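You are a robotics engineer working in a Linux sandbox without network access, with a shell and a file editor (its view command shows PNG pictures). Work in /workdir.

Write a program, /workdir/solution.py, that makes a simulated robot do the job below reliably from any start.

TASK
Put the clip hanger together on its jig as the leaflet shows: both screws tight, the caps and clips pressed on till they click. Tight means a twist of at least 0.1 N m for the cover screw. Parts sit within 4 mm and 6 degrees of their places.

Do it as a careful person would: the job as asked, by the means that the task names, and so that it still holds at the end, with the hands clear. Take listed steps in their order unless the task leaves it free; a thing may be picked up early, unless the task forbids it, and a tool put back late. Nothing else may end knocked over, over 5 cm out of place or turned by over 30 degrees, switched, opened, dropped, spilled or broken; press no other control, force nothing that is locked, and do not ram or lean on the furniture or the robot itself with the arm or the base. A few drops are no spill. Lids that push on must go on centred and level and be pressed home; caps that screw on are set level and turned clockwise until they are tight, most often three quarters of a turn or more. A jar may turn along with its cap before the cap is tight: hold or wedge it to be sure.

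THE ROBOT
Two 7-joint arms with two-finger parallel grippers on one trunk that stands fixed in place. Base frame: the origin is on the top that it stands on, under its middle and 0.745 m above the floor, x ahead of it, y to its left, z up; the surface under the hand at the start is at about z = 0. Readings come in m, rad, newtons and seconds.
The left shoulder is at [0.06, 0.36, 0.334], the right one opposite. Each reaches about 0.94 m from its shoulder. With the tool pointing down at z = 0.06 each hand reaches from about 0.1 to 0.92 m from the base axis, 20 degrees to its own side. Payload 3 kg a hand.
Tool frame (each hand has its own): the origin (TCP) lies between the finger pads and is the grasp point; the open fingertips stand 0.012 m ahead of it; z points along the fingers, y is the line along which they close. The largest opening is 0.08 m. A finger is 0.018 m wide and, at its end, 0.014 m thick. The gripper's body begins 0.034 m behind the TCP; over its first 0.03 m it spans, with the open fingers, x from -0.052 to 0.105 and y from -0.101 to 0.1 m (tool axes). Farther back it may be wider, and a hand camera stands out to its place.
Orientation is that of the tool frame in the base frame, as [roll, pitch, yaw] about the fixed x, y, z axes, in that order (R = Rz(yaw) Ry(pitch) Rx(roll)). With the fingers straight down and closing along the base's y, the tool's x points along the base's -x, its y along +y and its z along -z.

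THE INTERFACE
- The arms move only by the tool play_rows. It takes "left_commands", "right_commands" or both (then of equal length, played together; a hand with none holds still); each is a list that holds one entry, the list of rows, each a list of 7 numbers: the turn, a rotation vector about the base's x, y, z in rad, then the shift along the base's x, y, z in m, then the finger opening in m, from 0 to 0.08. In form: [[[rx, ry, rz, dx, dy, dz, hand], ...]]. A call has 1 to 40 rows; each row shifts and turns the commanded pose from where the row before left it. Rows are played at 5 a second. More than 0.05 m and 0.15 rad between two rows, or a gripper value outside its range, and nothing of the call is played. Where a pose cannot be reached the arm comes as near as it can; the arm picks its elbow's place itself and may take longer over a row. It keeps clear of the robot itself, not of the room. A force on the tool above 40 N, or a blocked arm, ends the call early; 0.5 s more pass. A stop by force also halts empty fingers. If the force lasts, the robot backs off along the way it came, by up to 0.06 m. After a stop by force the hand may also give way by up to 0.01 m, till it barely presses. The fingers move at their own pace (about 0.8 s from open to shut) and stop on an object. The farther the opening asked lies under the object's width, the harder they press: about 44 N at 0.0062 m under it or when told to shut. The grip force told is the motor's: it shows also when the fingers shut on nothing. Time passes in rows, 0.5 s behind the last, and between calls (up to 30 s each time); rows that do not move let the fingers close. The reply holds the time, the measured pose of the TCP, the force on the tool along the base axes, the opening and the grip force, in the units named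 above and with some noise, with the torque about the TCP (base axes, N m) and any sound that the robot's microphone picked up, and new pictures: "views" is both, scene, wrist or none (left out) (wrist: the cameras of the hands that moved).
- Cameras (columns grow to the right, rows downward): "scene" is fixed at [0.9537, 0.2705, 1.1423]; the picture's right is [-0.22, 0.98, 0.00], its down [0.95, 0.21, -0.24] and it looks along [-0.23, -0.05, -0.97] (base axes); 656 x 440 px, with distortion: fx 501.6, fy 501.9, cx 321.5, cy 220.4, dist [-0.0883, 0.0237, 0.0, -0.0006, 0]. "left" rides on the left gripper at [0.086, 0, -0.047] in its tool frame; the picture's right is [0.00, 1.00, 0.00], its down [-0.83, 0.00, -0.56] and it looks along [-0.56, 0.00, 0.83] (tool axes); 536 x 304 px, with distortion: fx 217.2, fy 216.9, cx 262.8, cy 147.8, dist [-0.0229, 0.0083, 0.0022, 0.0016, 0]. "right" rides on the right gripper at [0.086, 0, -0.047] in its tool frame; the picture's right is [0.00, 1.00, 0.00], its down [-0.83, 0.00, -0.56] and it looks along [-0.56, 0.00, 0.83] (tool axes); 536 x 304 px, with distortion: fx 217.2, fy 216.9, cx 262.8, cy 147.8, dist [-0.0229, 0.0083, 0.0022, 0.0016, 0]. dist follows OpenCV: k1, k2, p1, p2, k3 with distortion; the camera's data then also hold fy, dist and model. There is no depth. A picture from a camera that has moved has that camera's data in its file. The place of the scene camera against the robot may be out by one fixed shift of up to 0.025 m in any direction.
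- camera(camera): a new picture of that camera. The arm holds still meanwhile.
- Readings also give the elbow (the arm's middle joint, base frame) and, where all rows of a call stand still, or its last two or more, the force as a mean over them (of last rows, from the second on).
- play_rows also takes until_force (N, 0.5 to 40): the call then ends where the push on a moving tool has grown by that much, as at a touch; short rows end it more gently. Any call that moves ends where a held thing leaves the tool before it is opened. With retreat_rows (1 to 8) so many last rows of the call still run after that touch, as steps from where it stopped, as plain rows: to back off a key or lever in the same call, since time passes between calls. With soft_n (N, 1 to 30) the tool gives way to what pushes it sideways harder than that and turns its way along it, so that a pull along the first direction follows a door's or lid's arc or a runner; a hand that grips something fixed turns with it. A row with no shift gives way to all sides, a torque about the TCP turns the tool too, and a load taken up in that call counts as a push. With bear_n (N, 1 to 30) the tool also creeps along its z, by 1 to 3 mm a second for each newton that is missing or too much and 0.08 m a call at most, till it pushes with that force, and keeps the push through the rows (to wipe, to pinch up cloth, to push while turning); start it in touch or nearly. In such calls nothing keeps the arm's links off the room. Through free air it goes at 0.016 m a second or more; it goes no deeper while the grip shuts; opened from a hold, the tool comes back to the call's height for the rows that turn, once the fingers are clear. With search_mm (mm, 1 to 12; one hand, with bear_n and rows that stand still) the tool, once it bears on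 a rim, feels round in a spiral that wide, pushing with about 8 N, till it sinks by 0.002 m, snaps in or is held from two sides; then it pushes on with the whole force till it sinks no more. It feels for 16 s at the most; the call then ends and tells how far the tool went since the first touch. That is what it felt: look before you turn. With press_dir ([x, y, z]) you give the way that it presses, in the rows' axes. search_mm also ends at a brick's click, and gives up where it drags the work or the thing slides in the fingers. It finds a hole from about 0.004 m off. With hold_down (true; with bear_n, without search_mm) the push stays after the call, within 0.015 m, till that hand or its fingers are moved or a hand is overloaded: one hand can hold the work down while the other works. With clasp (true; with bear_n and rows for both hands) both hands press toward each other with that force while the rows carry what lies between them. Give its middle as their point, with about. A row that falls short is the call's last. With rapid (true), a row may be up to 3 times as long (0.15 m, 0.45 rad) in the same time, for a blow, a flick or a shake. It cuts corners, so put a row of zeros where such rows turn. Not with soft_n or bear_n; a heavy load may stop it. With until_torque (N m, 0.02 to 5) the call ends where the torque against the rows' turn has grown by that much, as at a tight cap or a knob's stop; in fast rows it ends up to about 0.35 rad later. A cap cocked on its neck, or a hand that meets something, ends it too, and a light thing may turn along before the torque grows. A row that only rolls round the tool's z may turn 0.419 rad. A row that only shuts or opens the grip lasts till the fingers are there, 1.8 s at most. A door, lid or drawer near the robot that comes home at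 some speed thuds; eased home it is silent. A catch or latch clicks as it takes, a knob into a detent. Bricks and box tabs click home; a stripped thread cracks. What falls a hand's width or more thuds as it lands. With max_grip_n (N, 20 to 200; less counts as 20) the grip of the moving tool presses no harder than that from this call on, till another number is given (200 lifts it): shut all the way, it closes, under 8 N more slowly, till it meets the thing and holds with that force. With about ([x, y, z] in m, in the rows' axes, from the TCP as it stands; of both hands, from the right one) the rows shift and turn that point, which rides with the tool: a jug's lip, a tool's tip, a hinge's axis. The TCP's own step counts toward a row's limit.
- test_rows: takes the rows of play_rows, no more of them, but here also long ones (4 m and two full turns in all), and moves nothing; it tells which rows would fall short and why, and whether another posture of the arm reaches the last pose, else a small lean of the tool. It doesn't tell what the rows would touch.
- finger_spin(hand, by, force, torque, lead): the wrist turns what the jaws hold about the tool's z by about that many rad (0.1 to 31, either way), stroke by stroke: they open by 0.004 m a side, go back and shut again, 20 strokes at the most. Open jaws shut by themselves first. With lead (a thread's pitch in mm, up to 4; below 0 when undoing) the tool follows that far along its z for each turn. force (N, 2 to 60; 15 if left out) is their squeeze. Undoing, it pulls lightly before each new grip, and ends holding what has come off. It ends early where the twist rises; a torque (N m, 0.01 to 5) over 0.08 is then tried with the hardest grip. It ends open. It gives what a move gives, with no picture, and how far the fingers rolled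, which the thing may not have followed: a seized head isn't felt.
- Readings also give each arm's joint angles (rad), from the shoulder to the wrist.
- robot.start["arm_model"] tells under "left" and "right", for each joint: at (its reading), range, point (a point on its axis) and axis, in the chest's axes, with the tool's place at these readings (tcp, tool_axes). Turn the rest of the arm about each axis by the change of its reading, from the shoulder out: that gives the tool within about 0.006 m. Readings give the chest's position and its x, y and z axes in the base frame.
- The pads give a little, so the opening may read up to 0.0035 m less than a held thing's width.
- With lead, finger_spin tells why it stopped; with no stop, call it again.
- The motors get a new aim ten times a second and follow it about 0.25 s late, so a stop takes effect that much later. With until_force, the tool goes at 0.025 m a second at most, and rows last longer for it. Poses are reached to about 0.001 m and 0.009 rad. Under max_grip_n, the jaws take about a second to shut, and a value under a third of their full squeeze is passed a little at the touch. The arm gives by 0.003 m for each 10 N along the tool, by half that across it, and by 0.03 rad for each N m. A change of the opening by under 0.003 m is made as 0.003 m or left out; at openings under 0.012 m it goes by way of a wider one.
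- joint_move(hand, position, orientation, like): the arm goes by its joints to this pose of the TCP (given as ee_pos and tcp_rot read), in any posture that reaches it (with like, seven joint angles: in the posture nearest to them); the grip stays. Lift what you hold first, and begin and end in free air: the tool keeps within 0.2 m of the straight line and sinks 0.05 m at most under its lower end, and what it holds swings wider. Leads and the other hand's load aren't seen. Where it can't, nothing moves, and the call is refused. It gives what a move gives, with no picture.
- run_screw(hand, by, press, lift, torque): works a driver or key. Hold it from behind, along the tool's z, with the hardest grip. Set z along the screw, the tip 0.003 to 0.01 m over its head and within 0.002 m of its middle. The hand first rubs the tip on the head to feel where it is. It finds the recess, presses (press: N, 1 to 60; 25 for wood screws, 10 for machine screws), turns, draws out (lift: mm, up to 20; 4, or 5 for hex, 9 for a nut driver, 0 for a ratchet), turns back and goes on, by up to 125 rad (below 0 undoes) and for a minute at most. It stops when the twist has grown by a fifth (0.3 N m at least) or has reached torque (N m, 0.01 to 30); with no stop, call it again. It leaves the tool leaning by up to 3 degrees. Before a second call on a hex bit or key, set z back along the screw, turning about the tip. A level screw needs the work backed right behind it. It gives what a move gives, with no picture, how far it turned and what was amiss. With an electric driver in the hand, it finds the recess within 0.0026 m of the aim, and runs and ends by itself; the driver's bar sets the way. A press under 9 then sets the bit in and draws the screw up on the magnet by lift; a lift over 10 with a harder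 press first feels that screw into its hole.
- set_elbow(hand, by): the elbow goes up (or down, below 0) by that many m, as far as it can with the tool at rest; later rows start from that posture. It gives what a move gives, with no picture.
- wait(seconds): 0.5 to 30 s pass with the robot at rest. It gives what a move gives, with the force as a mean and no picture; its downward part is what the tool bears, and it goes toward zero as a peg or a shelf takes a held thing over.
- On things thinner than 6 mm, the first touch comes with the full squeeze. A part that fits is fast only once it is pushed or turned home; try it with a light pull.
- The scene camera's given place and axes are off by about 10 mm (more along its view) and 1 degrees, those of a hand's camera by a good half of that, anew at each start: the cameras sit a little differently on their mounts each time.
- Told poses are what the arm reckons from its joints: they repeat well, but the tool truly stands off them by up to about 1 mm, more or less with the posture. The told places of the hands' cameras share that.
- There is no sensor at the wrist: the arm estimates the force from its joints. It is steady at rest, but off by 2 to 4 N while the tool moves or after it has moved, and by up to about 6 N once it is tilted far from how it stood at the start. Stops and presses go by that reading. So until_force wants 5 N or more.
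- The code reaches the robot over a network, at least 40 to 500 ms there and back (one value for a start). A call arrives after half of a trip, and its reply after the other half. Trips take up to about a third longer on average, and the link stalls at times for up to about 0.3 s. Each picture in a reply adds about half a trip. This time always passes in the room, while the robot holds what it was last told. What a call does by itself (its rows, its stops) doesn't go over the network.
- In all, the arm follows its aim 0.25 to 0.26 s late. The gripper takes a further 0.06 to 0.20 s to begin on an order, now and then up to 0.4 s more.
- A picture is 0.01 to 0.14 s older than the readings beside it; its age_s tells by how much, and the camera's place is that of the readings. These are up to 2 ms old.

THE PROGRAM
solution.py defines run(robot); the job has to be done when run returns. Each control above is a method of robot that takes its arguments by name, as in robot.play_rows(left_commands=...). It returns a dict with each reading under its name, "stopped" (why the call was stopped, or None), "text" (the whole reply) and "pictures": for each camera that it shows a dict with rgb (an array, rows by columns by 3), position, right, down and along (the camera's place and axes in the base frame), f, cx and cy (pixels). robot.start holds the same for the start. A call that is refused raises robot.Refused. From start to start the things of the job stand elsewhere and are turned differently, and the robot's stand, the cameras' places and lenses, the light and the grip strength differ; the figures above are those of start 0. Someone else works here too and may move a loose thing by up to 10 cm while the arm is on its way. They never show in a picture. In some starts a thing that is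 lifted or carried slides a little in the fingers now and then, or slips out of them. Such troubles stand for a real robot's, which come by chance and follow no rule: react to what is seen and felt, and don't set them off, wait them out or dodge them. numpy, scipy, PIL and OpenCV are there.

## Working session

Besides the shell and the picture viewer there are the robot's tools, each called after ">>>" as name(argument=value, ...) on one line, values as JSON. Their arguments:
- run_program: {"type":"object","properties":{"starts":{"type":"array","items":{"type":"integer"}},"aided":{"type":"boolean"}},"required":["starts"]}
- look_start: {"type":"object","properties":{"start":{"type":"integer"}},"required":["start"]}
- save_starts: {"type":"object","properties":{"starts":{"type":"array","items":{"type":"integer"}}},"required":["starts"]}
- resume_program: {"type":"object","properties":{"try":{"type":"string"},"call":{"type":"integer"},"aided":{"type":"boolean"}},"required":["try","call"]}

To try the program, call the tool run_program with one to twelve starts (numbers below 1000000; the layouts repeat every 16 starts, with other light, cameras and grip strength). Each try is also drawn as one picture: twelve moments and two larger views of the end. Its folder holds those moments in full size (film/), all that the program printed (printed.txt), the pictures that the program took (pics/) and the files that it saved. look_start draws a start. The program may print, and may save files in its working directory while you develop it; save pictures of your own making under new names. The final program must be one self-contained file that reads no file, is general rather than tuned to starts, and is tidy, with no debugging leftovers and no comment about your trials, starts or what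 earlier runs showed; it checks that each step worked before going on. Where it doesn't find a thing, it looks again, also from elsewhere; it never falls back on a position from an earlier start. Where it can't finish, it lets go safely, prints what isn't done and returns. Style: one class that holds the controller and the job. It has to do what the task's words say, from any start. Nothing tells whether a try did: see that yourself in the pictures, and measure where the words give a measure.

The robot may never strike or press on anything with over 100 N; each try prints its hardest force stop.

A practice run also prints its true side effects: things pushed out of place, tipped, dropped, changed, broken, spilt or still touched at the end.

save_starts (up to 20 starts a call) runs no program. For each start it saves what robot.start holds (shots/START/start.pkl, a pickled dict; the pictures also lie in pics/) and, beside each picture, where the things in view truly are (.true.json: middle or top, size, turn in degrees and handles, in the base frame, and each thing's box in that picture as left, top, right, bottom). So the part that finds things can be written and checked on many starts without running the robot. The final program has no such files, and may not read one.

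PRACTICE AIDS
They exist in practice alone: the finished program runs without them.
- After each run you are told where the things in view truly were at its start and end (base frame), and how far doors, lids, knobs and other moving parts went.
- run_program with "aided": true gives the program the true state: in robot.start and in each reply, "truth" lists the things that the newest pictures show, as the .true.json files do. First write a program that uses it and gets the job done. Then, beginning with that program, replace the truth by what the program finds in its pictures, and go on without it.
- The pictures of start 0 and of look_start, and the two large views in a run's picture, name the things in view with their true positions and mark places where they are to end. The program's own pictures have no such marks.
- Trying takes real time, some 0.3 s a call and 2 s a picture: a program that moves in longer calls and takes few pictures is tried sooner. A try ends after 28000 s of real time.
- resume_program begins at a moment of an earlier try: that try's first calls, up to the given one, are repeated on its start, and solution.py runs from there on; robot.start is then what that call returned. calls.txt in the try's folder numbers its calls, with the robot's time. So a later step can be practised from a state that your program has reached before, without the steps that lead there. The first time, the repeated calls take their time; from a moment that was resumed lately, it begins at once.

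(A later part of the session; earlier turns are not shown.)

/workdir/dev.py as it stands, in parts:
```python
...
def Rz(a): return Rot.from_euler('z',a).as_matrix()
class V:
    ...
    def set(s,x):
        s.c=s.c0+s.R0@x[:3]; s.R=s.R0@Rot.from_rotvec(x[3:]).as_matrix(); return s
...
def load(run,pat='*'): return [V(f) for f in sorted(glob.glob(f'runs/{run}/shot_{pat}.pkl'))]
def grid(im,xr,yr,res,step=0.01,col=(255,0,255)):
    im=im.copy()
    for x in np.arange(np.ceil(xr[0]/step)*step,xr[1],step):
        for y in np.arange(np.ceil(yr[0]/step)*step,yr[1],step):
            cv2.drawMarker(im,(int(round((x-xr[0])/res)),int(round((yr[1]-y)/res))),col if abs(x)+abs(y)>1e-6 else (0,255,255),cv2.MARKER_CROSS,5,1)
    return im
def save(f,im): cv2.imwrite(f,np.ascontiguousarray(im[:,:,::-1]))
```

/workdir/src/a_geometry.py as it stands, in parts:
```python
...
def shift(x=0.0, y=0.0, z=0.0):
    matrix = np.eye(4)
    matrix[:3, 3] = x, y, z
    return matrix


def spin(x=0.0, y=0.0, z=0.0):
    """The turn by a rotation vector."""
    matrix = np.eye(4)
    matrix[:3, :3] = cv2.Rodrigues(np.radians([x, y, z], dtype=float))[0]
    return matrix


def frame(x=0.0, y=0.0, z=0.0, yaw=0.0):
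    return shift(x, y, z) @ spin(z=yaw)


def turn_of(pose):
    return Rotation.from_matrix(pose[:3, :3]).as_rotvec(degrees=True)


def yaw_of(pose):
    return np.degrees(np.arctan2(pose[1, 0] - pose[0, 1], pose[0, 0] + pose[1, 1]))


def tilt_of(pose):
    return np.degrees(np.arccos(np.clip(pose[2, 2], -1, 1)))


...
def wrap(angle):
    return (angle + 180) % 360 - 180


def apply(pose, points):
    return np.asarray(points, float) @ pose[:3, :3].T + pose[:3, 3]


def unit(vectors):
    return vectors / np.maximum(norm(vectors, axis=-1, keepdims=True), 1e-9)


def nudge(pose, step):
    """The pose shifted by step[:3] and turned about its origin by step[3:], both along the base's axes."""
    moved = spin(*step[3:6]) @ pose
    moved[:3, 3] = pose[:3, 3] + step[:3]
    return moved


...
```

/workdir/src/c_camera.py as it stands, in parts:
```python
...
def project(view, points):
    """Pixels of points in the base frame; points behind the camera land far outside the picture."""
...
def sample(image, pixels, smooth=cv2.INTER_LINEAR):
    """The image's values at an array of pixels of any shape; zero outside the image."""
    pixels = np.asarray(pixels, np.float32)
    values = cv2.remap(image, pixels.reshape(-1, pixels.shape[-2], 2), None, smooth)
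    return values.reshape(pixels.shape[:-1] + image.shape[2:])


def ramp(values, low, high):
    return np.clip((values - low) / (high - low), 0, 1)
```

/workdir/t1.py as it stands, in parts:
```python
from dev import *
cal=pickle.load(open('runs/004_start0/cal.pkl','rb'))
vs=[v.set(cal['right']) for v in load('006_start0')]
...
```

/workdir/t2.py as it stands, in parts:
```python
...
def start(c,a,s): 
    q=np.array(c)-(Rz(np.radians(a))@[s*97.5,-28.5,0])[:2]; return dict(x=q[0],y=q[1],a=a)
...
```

View /workdir/v/a.png

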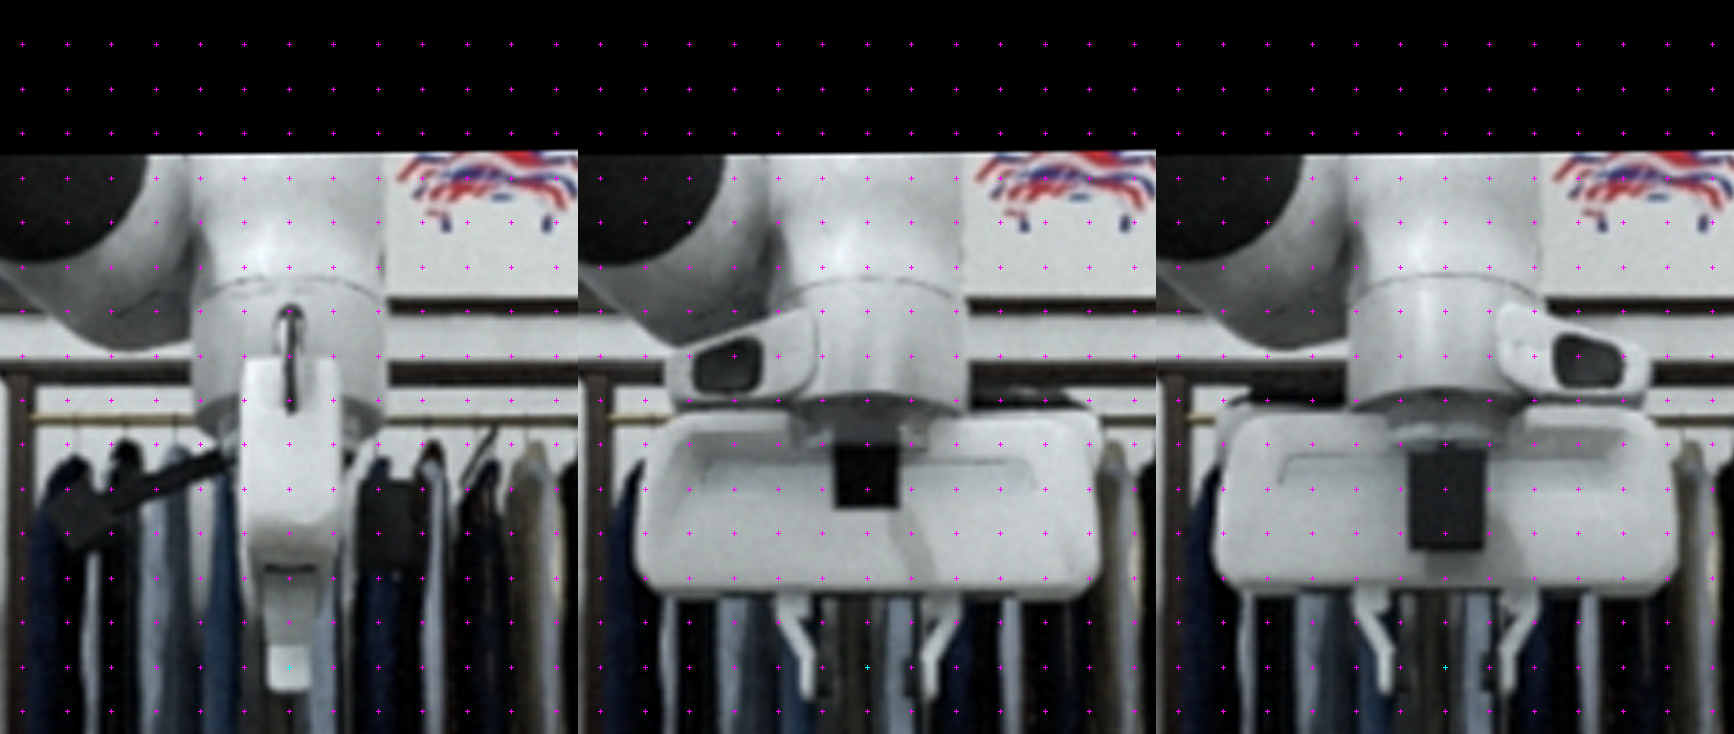

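```bash
cd /workdir
cat > src/b_models.py <<'E'


# ---------------------------------------------------------------- the robot and the work

HANDS = ("left", "right")
DOWN = np.diag([-1.0, 1.0, -1.0, 1.0])
LENS = np.array([-86.0, 0.0, 47.0])
SIGHT = np.array([0.5624, 0.0, -0.8269])
TIP = 12.0
WIDE = 80.0

PLATE_TOP = 12.0
JIG_PLATE = box(0, -11, 390, 200)
JIG_BLOCKS = ([(box(x, y, 24, 6), 16.4) for x in (-35, 35) for y in (-22, 22)]
              + [(box(x, 0, 6, 24), 16.4) for x in (-60, 60)]
              + [(box(x, -55, 40, 40), 16.2) for x in (-160, 160)]
              + [(box(0, 78, 64, 8), 21.8)])
JIG_EDGES = np.vstack([rim(outline, z, trim=2.0) for outline, z in JIG_BLOCKS])
E
cat > src/d_vision.py <<'E'


def colours(view):
    """Maps from 0 to 1 of the work's colours, after balancing the picture on its grey."""
    if view.maps is None:
        rgb = cv2.GaussianBlur(view.rgb, (0, 0), 0.7) + 4
        warm = np.log(rgb[..., 0] / rgb[..., 1]) - view.cast[0]
        yellow = np.log(rgb[..., 1] / rgb[..., 2]) - view.cast[1]
        light = rgb.mean(2)
        brass = ramp(yellow - 2 * warm, 0.12, 0.3) * ramp(warm, -0.14, -0.08) * ramp(yellow, 0.25, 0.4)
        view.maps = {
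            "green": ramp(-warm, 0.08, 0.16) * ramp(yellow, 0.03, 0.1) * ramp(light, 15, 25),
            "wood": ramp(warm, 0.08, 0.17) * ramp(yellow, 0.22, 0.34) * ramp(light, 35, 55) * (1 - brass),
            "brass": brass * ramp(light, 30, 45),
            "brown": ramp(warm, 0.1, 0.22) * ramp(1.3 * warm - yellow, -0.1, 0.05) * ramp(-warm, -0.8, -0.65),
            "red": ramp(warm, 0.55, 0.75) * ramp(-yellow, -0.25, -0.1) * ramp(light, 35, 50),
            "grey": ramp(-np.hypot(warm, yellow), -0.16, -0.08)}
    return view.maps


def cast_of(rgb):
    """The colour cast of a picture, from its greyest pixels."""
    rgb = cv2.blur(rgb, (3, 3)).reshape(-1, 3) + 4
    chroma = -np.diff(np.log(rgb[(rgb.mean(1) > 55) & (rgb.mean(1) < 200)]))
    cast = np.zeros(2)
    for reach in (0.22, 0.12, 0.06):
        cast = np.median(chroma[norm(chroma - cast, axis=1) < reach], axis=0)
    return cast


def match(view, evidence, z, template, centre, reach, cell=2.0, yaws=range(0, 360, 5)):
    """Slides and turns a template over the evidence as it lies on the plane at height z; returns the best fit."""
    steps = np.arange(-reach, reach + cell, cell)
    plane = np.stack(np.broadcast_arrays(centre[0] + steps[None], centre[1] + steps[:, None], z), -1)
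    flat = sample((evidence * view.clear).astype(np.float32), project(view, plane))
    middle = (len(template) - 1) / 2
    best = -np.inf, None
    for yaw in yaws:
        turned = cv2.warpAffine(template, cv2.getRotationMatrix2D((middle, middle), -yaw, 1), template.shape)
        scores = cv2.filter2D(flat, -1, turned, borderType=cv2.BORDER_CONSTANT)
        _, score, _, (column, row) = cv2.minMaxLoc(scores)
        if score > best[0]:
            best = score, frame(*plane[row, column, :2], 0, yaw)
    return best


def stencil(outlines, cell=2.0, band=6.0):
    """A template that is positive inside the outlines and negative in a band around them; a perfect fit gives 1."""
    half = int((max(norm(outline, axis=1).max() for outline in outlines) + band) / cell) + 2
    inside = np.zeros((2 * half + 1,) * 2, np.uint8)
    for outline in outlines:
        cv2.fillPoly(inside, [np.round((np.array(outline) / cell + half) * 16).astype(np.int32)], 1, shift=4)
    away = ndimage.distance_transform_edt(1 - inside) * cell
    around = (away > cell) & (away <= band + cell)
    return (0.5 * inside / inside.sum() - 0.5 * around / around.sum()).astype(np.float32)


def find_edges(view, image, edges, reach):
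    """Seeks each edge sample, bright inside and dark outside, within reach pixels along its normal.

    Returns the pixels found, the normals in the picture, the contrast and whether the sample is in sight.
    """
    pixels = project(view, edges[:, :3])
    along = unit(project(view, edges[:, :3] + 0.2 * edges[:, 6:]) - pixels)
    across = along[:, ::-1] * [1, -1]
    across *= np.sign(((project(view, edges[:, :3] + 0.2 * edges[:, 3:6]) - pixels) * across).sum(1))[:, None]
    steps = np.arange(-reach - 0.75, reach + 0.76, 0.25)
    line = pixels[:, None] + steps[:, None] * across[:, None]
    profile = sum(sample(image, line + side * along[:, None], cv2.INTER_CUBIC) for side in (-0.7, 0, 0.7)) / 3
    fall = profile[:, :-4] - profile[:, 4:]
    peaks = np.where((fall[:, 1:-1] >= fall[:, :-2]) & (fall[:, 1:-1] >= fall[:, 2:]), fall[:, 1:-1], 0)
    index = (peaks * (1 - 0.4 * (steps[3:-3] / reach) ** 2)).argmax(1)
    rows = np.arange(len(edges))
    before, top, after = (fall[rows, index + k] for k in range(3))
    offset = steps[3:-3][index] + np.clip(0.125 * (before - after) / np.minimum(before - 2 * top + after, -1e-6),
                                          -0.25, 0.25)
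    seen = sample(view.clear, line).min(1) > 0.99
    return pixels + offset[:, None] * across, across, peaks[rows, index] * seen, seen


def moved(edges, pose):
    return np.c_[apply(pose, edges[:, :3]), edges[:, 3:6] @ pose[:3, :3].T, edges[:, 6:] @ pose[:3, :3].T]


def calibrate(views, jig, leeway):
    """Fits the camera's error on its mount and the jig's pose to pictures of the jig's blocks."""
    spread = np.r_[6, 6, 6, 1, 1, 1, leeway, leeway, 0.5, 0.05, 0.05, leeway / 4]

    def model(x):
        for view in views:
            view.pose = view.told @ nudge(np.eye(4), x[:6])
        return moved(JIG_EDGES, nudge(jig, x[6:]))

    def residuals(x, found):
        points = model(x)[:, :3]
        return np.concatenate([((project(view, points[use]) - pixels) * across).sum(1) * weight
                               for view, (use, pixels, across, weight) in zip(views, found)] + [0.5 * x / spread])

    x = np.zeros(12)
    found = []
    for view in views:
        own, _ = fit([view], JIG_EDGES, view.guess, (30, 30, 10, 3, 3, 5), RED, (5, 3, 2, 1.5))
        pixels, across, contrast, _ = find_edges(view, view.rgb @ RED, moved(JIG_EDGES, own), 1.5)
        use = contrast > 8
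        found.append((use, pixels[use], across[use], 1.0))
    for loss in ("linear", "soft_l1"):
        x = least_squares(residuals, x, args=(found,), loss=loss, f_scale=0.3, x_scale=spread).x
    errors = np.abs(residuals(x, found))
    return nudge(np.eye(4), x[:6]), nudge(jig, x[6:]), np.median(errors), len(errors)


RED = np.float32([1, 0, 0])


def fit(views, edges, pose, spread, channel, reaches):
    """Refines a pose by the edges in the pictures; spread tells how far each of its six numbers may be off."""
    images = [view.rgb @ channel for view in views]
    spread = np.array(spread, float)
    x = np.zeros(6)
    for reach in reaches:
        now = moved(edges, pose @ nudge(np.eye(4), x))
        found = [find_edges(view, image, now, reach) for view, image in zip(views, images)]

        def residuals(x):
            points = apply(pose @ nudge(np.eye(4), x), edges[:, :3])
            return np.concatenate([((project(view, points) - pixels) * across).sum(1)[contrast > 4]
                                   for view, (pixels, across, contrast, _) in zip(views, found)] + [x / spread])

        x = least_squares(residuals, x, loss="cauchy", f_scale=0.25 * reach, x_scale=spread, max_nfev=12).x
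    errors = np.abs(residuals(x)[:-6])
    return pose @ nudge(np.eye(4), x), (errors < 0.8).sum() / max(sum(seen.sum() for *_, seen in found), 1)
E
cat > src/e_robot.py <<'E'


class Trouble(Exception):
    """A step did not work."""


class Assembler:
    """The controller and the job.

    A hand's pose is that of its upright frame: the origin is the grasp point, z points back along the fingers,
    y is the closing line and the camera is on the side of -x.
    """

    def __init__(self, robot):
        self.robot = robot
        self.reply = robot.start
        self.arms = robot.start["arm_model"]
        self.chest = 1000 * np.array(robot.start["chest position"])
        self.aim = {hand: self.hand(hand) for hand in HANDS}
        self.opening = {hand: 1000 * robot.start[hand + "_gripper_width"] for hand in HANDS}
        self.mount = {camera: np.eye(4) for camera in HANDS + ("scene",)}
        self.cast = {camera: cast_of(picture["rgb"].astype(np.float32))
                     for camera, picture in robot.start["pictures"].items()}
        self.jig = None

    # ------------------------------------------------------------ readings

    def call(self, control, **arguments):
        self.reply = getattr(self.robot, control)(**arguments)
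        return self.reply

    def hand(self, hand):
        pose = shift(*1000 * np.array(self.reply[hand + "_ee_pos"]))
        pose[:3, :3] = Rotation.from_euler("xyz", self.reply[hand + "_tcp_rot"]).as_matrix()
        return pose @ DOWN

    def width(self, hand):
        return 1000 * self.reply[hand + "_gripper_width"]

    def view(self, camera, picture):
        told = shift(*1000 * np.array(picture["position"]))
        told[:3, :3] = Rotation.from_matrix(np.c_[picture["right"], picture["down"], picture["along"]]).as_matrix()
        view = SimpleNamespace(
            camera=camera, rgb=picture["rgb"].astype(np.float32), told=told, pose=told @ self.mount[camera],
            matrix=np.array([[picture["f"], 0, picture["cx"]], [0, picture.get("fy", picture["f"]), picture["cy"]],
                             [0, 0, 1]]),
            lens=np.array(picture.get("dist", np.zeros(5)), float), cast=self.cast[camera], maps=None,
            clear=np.pad(np.ones(np.array(picture["rgb"].shape[:2]) - 4, np.float32), 2))
        if camera in HANDS:
            view.hand, view.width = self.hand(camera), self.width(camera)
            self.mask_fingers(view, 0.5 if self.mount[camera][:3, 3].any() else 7.0)
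        return view

    @staticmethod
    def mask_fingers(view, margin):
        half = view.width / 2
        for side in (-1, 1):
            for levels in (((-TIP, 0, 14.5, 9), (9, 0, 15.5, 9.5)), ((9, 6, 15.5, 9.5), (34, 14, 30, 11))):
                corners = [(sx * (depth + margin), side * (half + y), z - margin)
                           for z, inner, outer, depth in levels for y in (inner - margin, outer + margin)
                           for sx in (-1, 1)]
                hull = cv2.convexHull(project(view, apply(view.hand, corners)).round().astype(np.int32))
                cv2.fillConvexPoly(view.clear, hull, 0)

    def snap(self, hand):
        """A picture from the hand's camera, with the arm at rest."""
        self.play(hand, [self.aim[hand]] * 2, views="wrist")
        return self.view(hand, self.reply["pictures"][hand])

    # ------------------------------------------------------------ the arms

    def shoulder(self, hand):
        return self.chest + 1000 * np.array(self.arms[hand]["point"][0])

    def bearing(self, hand, pose):
        """The direction from the shoulder to the pose."""
        x, y, _ = pose[:3, 3] - self.shoulder(hand)
        return np.degrees(np.arctan2(y, x))

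    def twist(self, hand, pose):
        """The hand's yaw, counted the way round that its wrist can go."""
        middle = self.bearing(hand, pose) + (-45 if hand == "left" else 45)
        return middle + wrap(yaw_of(pose) - middle)

    def links(self, hand, angles):
        """The hand's pose and the joints' points and axes at these joint angles."""
        arm = self.arms[hand]
        pose, points, axes = shift(*self.chest), [], []
        for point, axis, angle in zip(1000 * np.array(arm["point"]), unit(np.array(arm["axis"])), angles - arm["at"]):
            points.append(apply(pose, point))
            axes.append(pose[:3, :3] @ axis)
            joint = spin(*np.degrees(angle) * axis)
            joint[:3, 3] = point - joint[:3, :3] @ point
            pose = pose @ joint
        tool = shift(*1000 * np.array(arm["tcp"]))
        tool[:3, :3] = np.array(arm["tool_axes"]).T
        return pose @ tool @ DOWN, np.array(points), np.array(axes)

    def posture(self, hand, pose):
        """The joints' points with the elbow up and the hand at the pose, or None if that is hard on the arm."""
        sign = self.arms[hand]["axis"][0][2]
        bearing = self.bearing(hand, pose)
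        angles = np.array([np.radians(sign * bearing), 0.7, 0, 1.8, 0, 0.8,
                           np.radians(sign * (bearing - self.twist(hand, pose)))])
        free = [0, 1, 3, 4, 5, 6]
        for _ in range(16):
            now, points, axes = self.links(hand, angles)
            turn = cv2.Rodrigues(pose[:3, :3] @ now[:3, :3].T)[0].ravel()
            error = np.r_[(pose[:3, 3] - now[:3, 3]) / 300, turn]
            if norm(error) < 0.002:
                low, high = np.array(self.arms[hand]["range"]).T
                easy = angles[3] > 0.62 and abs(angles[4]) < 1.3
                return points if easy and np.all((angles > low + 0.15) & (angles < high - 0.15)) else None
            jacobian = np.c_[np.cross(axes, now[:3, 3] - points) / 300, axes].T[:, free]
            step = jacobian.T @ np.linalg.solve(jacobian @ jacobian.T + 1e-4 * np.eye(6), error)
            angles[free] += step * min(1, 0.5 / np.abs(step).max())
        return None

    def line(self, hand, start, end, stride=40.0):
        """Poses from start to end, a row apart, turning the way round that the wrist can go."""
        ends = np.array([np.r_[pose[:3, 3], turn_of(pose @ spin(z=-yaw_of(pose)))[:2], self.twist(hand, pose)]
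                         for pose in (start, end)])
        span = ends[1] - ends[0]
        count = int(max(norm(span[:3]) / stride, (norm(span[3:5]) + abs(span[5])) / 8)) + 1
        return [shift(x, y, z) @ spin(a, b) @ spin(z=yaw)
                for x, y, z, a, b, yaw in np.linspace(*ends, count + 1)[1:]]

    def play(self, hand, poses, opening=None, **options):
        """Runs the hand through the poses; returns why it was stopped, or None."""
        if opening is not None:
            self.opening[hand] = float(np.clip(opening, 0, WIDE))
        for first in range(0, len(poses), 40):
            track = [self.aim[hand]] + poses[first:first + 40]
            steps = [gap(a, b) for a, b in zip(track, track[1:])]
            rows = [[*map(float, np.radians(step[3:])), *map(float, step[:3] / 1000), self.opening[hand] / 1000]
                    for step in steps]
            reply = self.call("play_rows", **{hand + "_commands": [rows]}, **options)
            short = any(key.startswith(hand + " hand out of reach") for key in reply)
            self.aim[hand] = self.hand(hand) if reply["stopped"] or short else track[-1]
            if reply["stopped"] or short:
                return reply["stopped"] or "out of reach"
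        return None

    def move(self, hand, pose, stride=40.0, **options):
        return self.play(hand, self.line(hand, self.aim[hand], pose, stride), **options)

    def raise_elbow(self, hand):
        if abs(self.reply[hand + "_joint angles"][2]) > 0.3:
            self.call("set_elbow", hand=hand, by=0.3)
E
cat > build.py <<'E'
import sys,glob
src=''.join(open(f).read() for f in sorted(glob.glob('/workdir/src/*.py')))
open('/workdir/sol.py','w').write(src)
if len(sys.argv)>1:
    src+='\n\n'+open('/workdir/harness.py').read()+'\n\n'+''.join(open(f).read()+'\n' for f in sys.argv[1:])
open('/workdir/solution.py','w').write(src)
compile(src,'solution.py','exec')
E
cat > harness.py <<'E'
import pickle as _pk
_n=[0]; _tag=['']
_view=Assembler.view
def _logged(self,camera,picture):
    v=_view(self,camera,picture); _n[0]+=1
    d=dict(vars(v)); d['rgb']=picture['rgb']; d['clear']=d['clear'].astype(np.uint8); d['truth']=self.reply.get('truth'); d['time']=self.reply.get('time_s')
    _pk.dump(d,open(f'view_{_n[0]:03d}_{_tag[0]}.pkl','wb')); v.number=_n[0]
    return v
Assembler.view=_logged
def P(T): return '(%.1f %.1f %.1f yaw %.1f tilt %.1f)'%(*T[:3,3],yaw_of(T),tilt_of(T))
E
cat > x_survey.py <<'E'
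def sight(point,distance,yaw,pitch):
    R=spin(z=yaw)@spin(y=pitch); return shift(*(np.array(point)-R[:3,:3]@(LENS+SIGHT*distance)))@R
JIGT=stencil([JIG_PLATE],3.0,9.0)
def coarse_jig(v,centre,reach):
    m=colours(v); s,T=match(v,2*m['green']-1,12,JIGT,centre,reach,3.0,range(0,360,4))
    return s,T
BL=stencil([o for o,z in JIG_BLOCKS],1.5,5.0)
def fine_jig(v,T,both=True,reach=25):
    m=colours(v); y=yaw_of(T); best=(-9,None)
    for flip in((0,180) if both else (0,)):
        c=apply(T,[0,-22 if flip else 0,0])
        r=match(v,2*m['wood']-1,16,BL,c,215,1.5,y+flip+np.arange(-4,5,2))
        if r[0]>best[0]: best=r
    return best
def run(robot):
    a=Assembler(robot); _pk.dump(robot.start,open('start.pkl','wb'))
    _tag[0]='start'; res=[]
    for c,p in robot.start['pictures'].items():
        v=a.view(c,p); s,T=coarse_jig(v,(550,100),600); s2,T2=fine_jig(v,T); print(c,round(s,2),P(T),round(s2,2),P(T2)); res.append((s+s2,T2))
    jig=max(res,key=lambda r:r[0])[1]; J=yaw_of(jig)-90
    def go(h,T,tag):
        if a.posture(h,T) is None: print('hard',tag,P(T))
        a.raise_elbow(h); r=a.move(h,T)
        if r: print(tag,r,a.reply[h+'_joint angles'])
        _tag[0]=tag; return a.snap(h)
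    for h in HANDS:
        T=a.aim[h].copy(); T[2,3]=max(T[2,3],320); a.move(h,T)
    park={'left':frame(430,620,320),'right':frame(430,-480,320)}
    a.move('right',park['right'])
    for h in HANDS:
        vs=[]
        plan=[(0,0,260,0,15),(0,0,190,75,10),(0,0,190,-80,10),(0,0,210,-165,10),(0,0,150,0,0)] if h=='left' else [(-90,0,260,10,5),(-100,0,200,-65,5),(-100,0,200,100,10),(-100,0,200,185,10),(-80,0,170,20,0)]
        for i,(x,y,d,yaw,pitch) in enumerate(plan):
            T=sight(apply(jig,[x,y,12]),d,J+yaw,pitch)
            if i==0: a.move(h,frame(*T[:2,3],320,yaw_of(T)))
            v=go(h,T,'cal'+h[0]); s,v.guess=fine_jig(v,jig,i==0); vs.append(v)
            if i==0 and h=='left': jig=v.guess
            if s<0.6: print('weak',s)
        a.mount[h],j,e,n=calibrate(vs,jig,20); print(h,np.round(gap(np.eye(4),a.mount[h]),2),P(j),round(e,2),n)
        if h=='left': jig=j
        a.move(h,frame(*a.aim[h][:2,3],300,yaw_of(a.aim[h])))
        xs=(-20,230,470) if h=='left' else (-250,-450)
        for k,x in enumerate(xs):
            for y,yaw,pitch in((-70,0,8),(150,-90 if h=='left' else 90,18))[::1 if k%2==0 else -1]:
                T=sight(apply(jig,[x,y,0]),300,J+yaw,pitch)
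                a.move(h,frame(*a.aim[h][:2,3],290,yaw_of(a.aim[h]))); a.move(h,frame(*T[:2,3],290,yaw_of(T)))
                go(h,T,'survey')
        a.move(h,frame(*a.aim[h][:2,3],320,yaw_of(a.aim[h]))); a.move(h,park[h])
    _tag[0]='scene'; a.call('play_rows',left_commands=[[[0,0,0,0,0,0,0.08]]],views='scene'); a.view('scene',a.reply['pictures']['scene'])
    _pk.dump((jig,a.mount),open('cal.pkl','wb'))
E
python3 build.py x_survey.py; cat > t5.py <<'E'
exec(open('solution.py').read())
import time
Assembler.view=_view
for n in range(16):
    class R: start=_pk.load(open(f'shots/{n}/start.pkl','rb'))
    a=Assembler(R); t=time.time(); o=[]
    for c,p in R.start['pictures'].items():
        v=a.view(c,p); s,T=coarse_jig(v,(550,100),600); s2,T2=fine_jig(v,T); o.append('%s %.2f %.2f %d %d %d'%(c[0],s,s2,*T2[:2,3],yaw_of(T2)))
    print(n,' | '.join(o),round(time.time()-t,1))
t=time.time()
for x in range(780,900,10): print(x,a.posture('left',frame(x,360,12)) is not None,a.posture('left',frame(x+50,360,12)@spin(y=-20)) is not None,end='; ')
print(time.time()-t)
E
python3 t5.py
```

```text
0 s 0.84 0.76 644 177 90 | r 0.81 0.86 668 171 90 | l 0.84 0.83 665 161 90 1.6
1 s 0.76 0.56 658 187 90 | r 0.86 0.78 662 169 90 | l 0.73 0.76 661 160 90 1.6
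2 s 0.81 0.71 667 193 90 | r 0.84 0.79 670 166 90 | l 0.39 0.30 669 152 92 1.7
3 s 0.80 0.72 657 171 90 | r 0.76 0.84 662 168 90 | l 0.83 0.70 656 174 90 1.8
4 s 0.80 0.75 649 193 90 | r 0.74 0.74 661 167 90 | l 0.73 0.76 660 159 90 1.7
5 s 0.81 0.62 634 160 90 | r 0.80 0.84 668 167 90 | l 0.80 0.79 665 169 90 1.7
6 s 0.81 0.48 678 152 90 | r 0.67 0.81 666 171 90 | l 0.73 0.67 671 173 90 1.8
7 s 0.80 0.65 679 176 90 | r 0.58 0.88 671 170 90 | l 0.75 0.75 674 172 90 1.8
8 s 0.81 0.49 665 152 90 | r 0.80 0.84 660 162 90 | l 0.68 0.73 663 162 90 1.8
9 s 0.45 0.32 499 -33 -90 | r 0.24 0.18 945 135 48 | l 0.24 0.19 921 -179 132 1.8
10 s 0.71 0.63 655 200 90 | r 0.83 0.82 669 162 90 | l 0.76 0.56 661 179 90 1.8
11 s 0.77 0.66 653 178 90 | r 0.73 0.81 668 161 90 | l 0.85 0.83 668 161 90 1.8
12 s 0.86 0.65 686 201 92 | r 0.81 0.80 654 159 90 | l 0.82 0.85 671 170 90 1.8
13 s 0.49 0.35 624 245 90 | r 0.71 0.85 659 170 90 | l 0.73 0.80 668 162 90 1.6
14 s 0.83 0.75 670 182 90 | r 0.81 0.74 661 161 90 | l 0.58 0.56 662 159 92 1.6
15 s 0.77 0.41 699 192 90 | r 0.74 0.72 666 186 88 | l 0.80 0.62 652 178 90 1.6
780 True True; 790 True True; 800 True True; 810 True True; 820 True True; 830 True True; 840 True True; 850 True True; 860 False True; 870 False False; 880 False False; 890 False False; 0.03646278381347656
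```

```bash
cd /workdir; python3 - <<'E'
s=open('x_survey.py').read()
s=s.replace("""    for h in HANDS:
        vs=[]""","""    T=sight(jig[:3,3],330,0,15); a.move('left',frame(*T[:2,3],320,0)); v=go('left',T,'find'); s,T=coarse_jig(v,jig[:2,3],350); s2,jig=fine_jig(v,T); J=yaw_of(jig)-90; print(s,s2,P(jig))
    for h in HANDS:
        vs=[]""")
open('x_survey.py','w').write(s)
E
python3 build.py x_survey.py
```

```text
(no output)
```

>>> run_program(starts=[9], aided=true)

```text
start 9: the program ran to its end; ended at 150 s after 90 calls; force stops 0; side effects: none; picture: runs/007_start9/film.png
truly, at the start (base frame, m): pinned yoke middle [0.461, -0.384, 0.02], turned 164.0 degrees; brass hook middle [0.294, -0.452, 0.01], turned -35.0 degrees; left hanger arm middle [0.437, -0.232, 0.017], turned 153.0 degrees; right hanger arm middle [0.475, 0.269, 0.017], turned 11.0 degrees; yoke cover middle [0.312, -0.34, 0.021], turned 164.0 degrees; cranked trouser bar middle [0.413, 0.386, 0.008], turned 179.0 degrees; cover screw middle [0.567, -0.337, 0.004], turned -158.0 degrees; domed cap middle [0.54, 0.103, 0.008], turned 58.0 degrees; trouser clip middle [0.47, 0.557, 0.007], turned 165.0 degrees; domed cap middle [0.279, 0.542, 0.008], turned 73.0 degrees; trouser clip middle [0.167, 0.211, 0.007], turned -133.0 degrees; fittings board middle [0.38, -0.402, 0.009], turned 74.0 degrees
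truly, at the end (base frame, m): pinned yoke middle [0.461, -0.384, 0.02], turned 164.0 degrees; brass hook middle [0.294, -0.452, 0.01], turned -35.0 degrees; left hanger arm middle [0.437, -0.232, 0.017], turned 153.0 degrees; right hanger arm middle [0.475, 0.269, 0.017], turned 11.0 degrees; yoke cover middle [0.312, -0.34, 0.021], turned 164.0 degrees; cranked trouser bar middle [0.413, 0.386, 0.008], turned 179.0 degrees; cover screw middle [0.374, -0.428, 0.012], turned 42.0 degrees; cover screw middle [0.567, -0.337, 0.004], turned -158.0 degrees; domed cap middle [0.54, 0.103, 0.008], turned 58.0 degrees; trouser clip middle [0.47, 0.557, 0.007], turned 165.0 degrees; domed cap middle [0.279, 0.542, 0.008], turned 73.0 degrees; trouser clip middle [0.167, 0.211, 0.007], turned -133.0 degrees; fittings board middle [0.38, -0.402, 0.009], turned 74.0 degrees; stubby screwdriver middle [0.209, 0.469, 0.052], turned -61.0 degrees; screwdriver stand middle [0.208, 0.471, 0.019], turned 123.0 degrees
scene 0.45 (394.0 -26.0 0.0 yaw 92.0 tilt 0.0) 0.32 (499.5 -33.2 0.0 yaw -90.0 tilt 0.0)
right 0.24 (1021.0 -5.0 0.0 yaw -132.0 tilt 0.0) 0.18 (945.7 135.2 0.0 yaw 48.0 tilt 0.0)
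left 0.24 (985.0 -56.0 0.0 yaw 132.0 tilt 0.0) 0.19 (921.5 -179.5 0.0 yaw 132.0 tilt 0.0)
0.7983288764953613 0.6903020143508911 (422.5 13.0 0.0 yaw 90.0 tilt 0.0)
weak 0.5995066165924072
weak 0.5390511751174927
weak 0.5012412071228027
weak 0.5587735176086426
left [  0.19  -3.42 -10.96   0.15   0.85  -0.26] (415.1 19.4 1.5 yaw 90.2 tilt 0.3) 0.17 768
hard survey (264.1 265.3 217.6 yaw -90.0 tilt 18.0)
hard survey (263.1 505.3 217.6 yaw -90.0 tilt 18.0)
survey out of reach [0.412, -1.56, -0.949, 3.032, -1.138, 1.688, -1.265]
weak 0.4181109666824341
weak 0.4793749153614044
weak 0.581209123134613
right [ 3.34  5.08 -3.79  0.62  0.04 -0.16] (413.6 20.1 1.0 yaw 90.5 tilt 0.2) 0.16 643
hard survey (266.1 -247.7 217.5 yaw 90.0 tilt 18.0)
hard survey (267.0 -447.7 217.5 yaw 90.0 tilt 18.0)
survey out of reach [-0.799, -1.433, 0.606, 3.032, 0.597, 1.524, -2.306]
```

```bash
cd /workdir; cat > dv.py <<'E'
import pickle,glob,sys,time,os
exec(open('/workdir/sol.py').read())
def P(T): return '(%.1f %.1f %.1f yaw %.1f tilt %.1f)'%(*T[:3,3],yaw_of(T),tilt_of(T))
def rundir(r): return sorted(glob.glob(f'/workdir/runs/{int(r):03d}_*'))[0]
def lv(f,mount=None):
    d=pickle.load(open(f,'rb')); v=SimpleNamespace(**d); v.raw=v.rgb; v.rgb=v.rgb.astype(np.float32); v.clear=v.clear.astype(np.float32); v.maps=None; v.name=f.split('view_')[-1][:-4]
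    if mount: v.pose=v.told@mount[v.camera]
    return v
def views(r,pat='*',cal=True):
    d=rundir(r); m=pickle.load(open(d+'/cal.pkl','rb'))[1] if cal and os.path.exists(d+'/cal.pkl') else None
    return [lv(f,m) for f in sorted(glob.glob(f'{d}/view_{pat}.pkl'))]
def label(im,t): 
    im=np.ascontiguousarray(im); cv2.putText(im,str(t),(3,14),0,0.45,(255,0,255),1); return im
def sheet(f,ims,cols,sc=1):
    ims=[cv2.resize(np.clip(i,0,255).astype(np.uint8),None,fx=sc,fy=sc,interpolation=cv2.INTER_CUBIC) for i in ims]
    h=max(i.shape[0] for i in ims);w=max(i.shape[1] for i in ims);W=np.zeros((-(-len(ims)//cols)*h,cols*w,3),np.uint8)
    for k,i in enumerate(ims): W[k//cols*h:k//cols*h+i.shape[0],k%cols*w:k%cols*w+i.shape[1]]=i
    cv2.imwrite(f,W[:,:,::-1])
if __name__=='__main__':
    r=sys.argv[1]; cols=int(sys.argv[2]); sc=float(sys.argv[3])
    vs=[v for p in sys.argv[4:] for v in views(r,p)]
    sheet('/workdir/v/a.png',[label(v.raw.copy(),v.name) for v in vs],cols,sc)
E
python3 dv.py 7 4 0.85 '*call' '*survey' '*scene'
```

```text
(no output)
```

View /workdir/v/a.png

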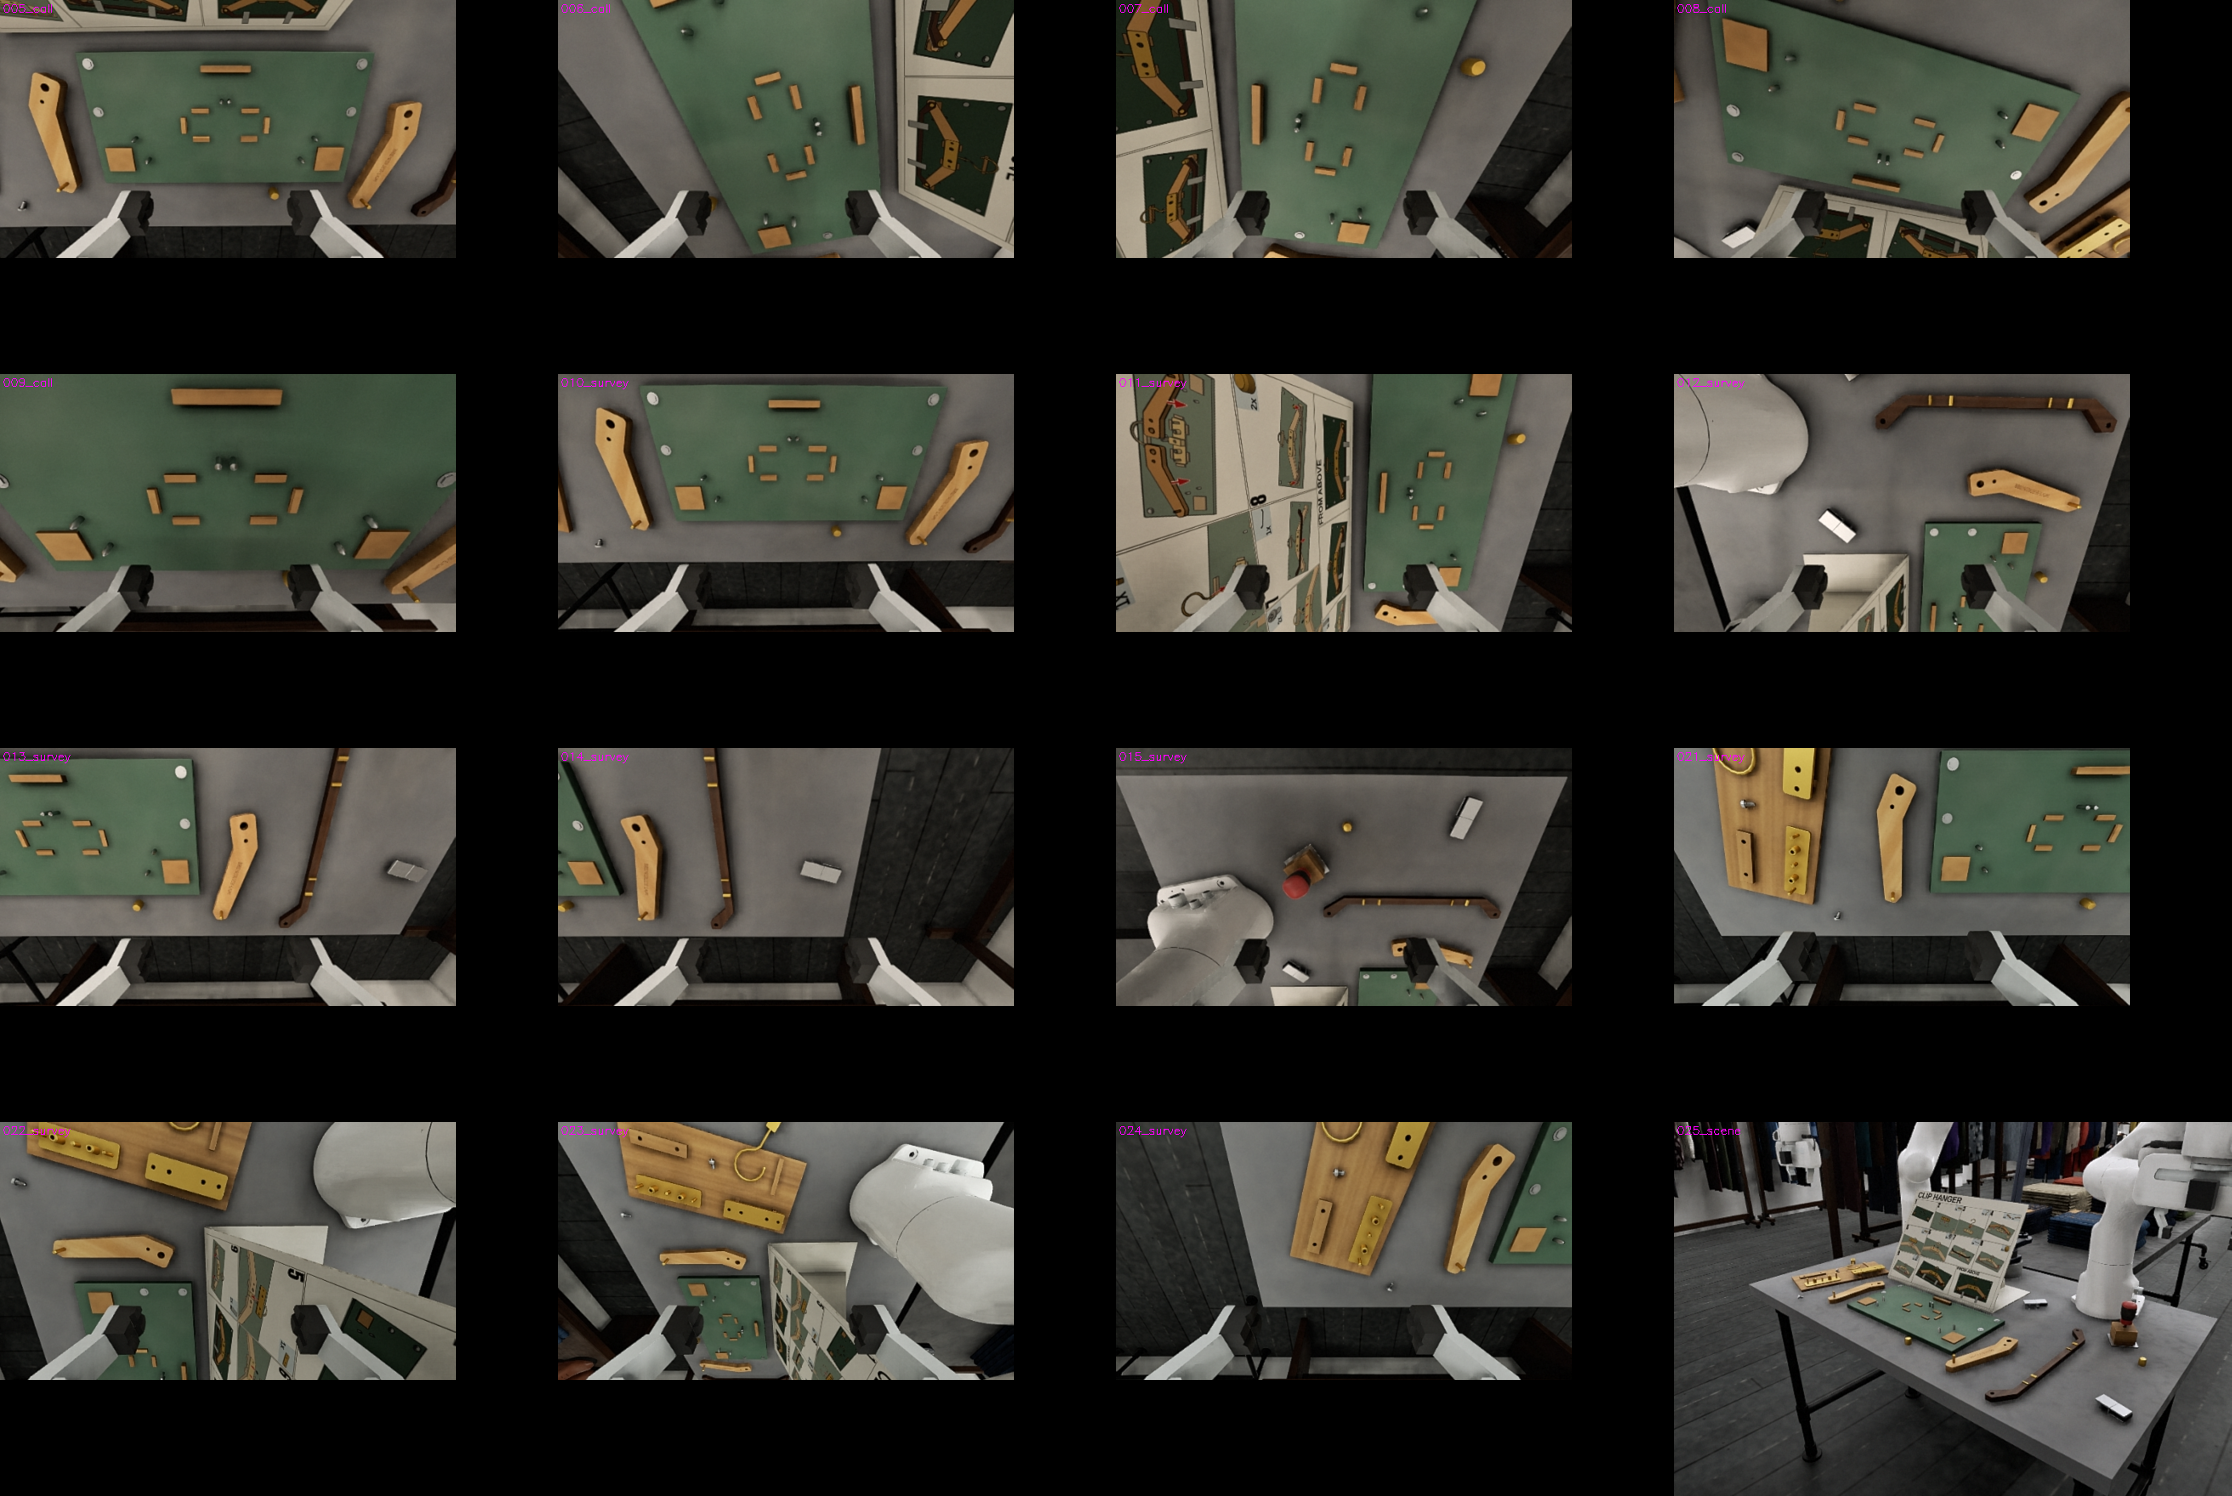

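```bash
cd /workdir
cat > t1.py <<'E'
from dev import *
cal=pickle.load(open('runs/004_start0/cal.pkl','rb'))
v=load('003_start0','001*')[0].set(cal['left']); w=load('004_start0','00[1-6]*')
R=Rz(np.radians(95.6)); up=R@[0,0.5,0.866]; o=[0.4022,0.2197,0.0062]
xr,yr=(-.23,.23),(-.02,.32);res=0.0005
acc=0;n=0
for u in w+load('003_start0','00[2-7]*'):
    u.set(cal['left']); u.rgb=u.rgb.copy(); u.rgb[222:]=0; im=u.plane(o,R[:,0],up,xr,yr,res).astype(float); m=cv2.erode((im.sum(2)>0).astype(np.uint8),np.ones((15,15)))[...,None]; acc=acc+im*m;n=n+m
save('v/a.png',grid(np.clip(acc/np.maximum(n,1)*1.3,0,255).astype(np.uint8),xr,yr,res,0.02))
E
python3 t1.py
```

```text
(no output)
```

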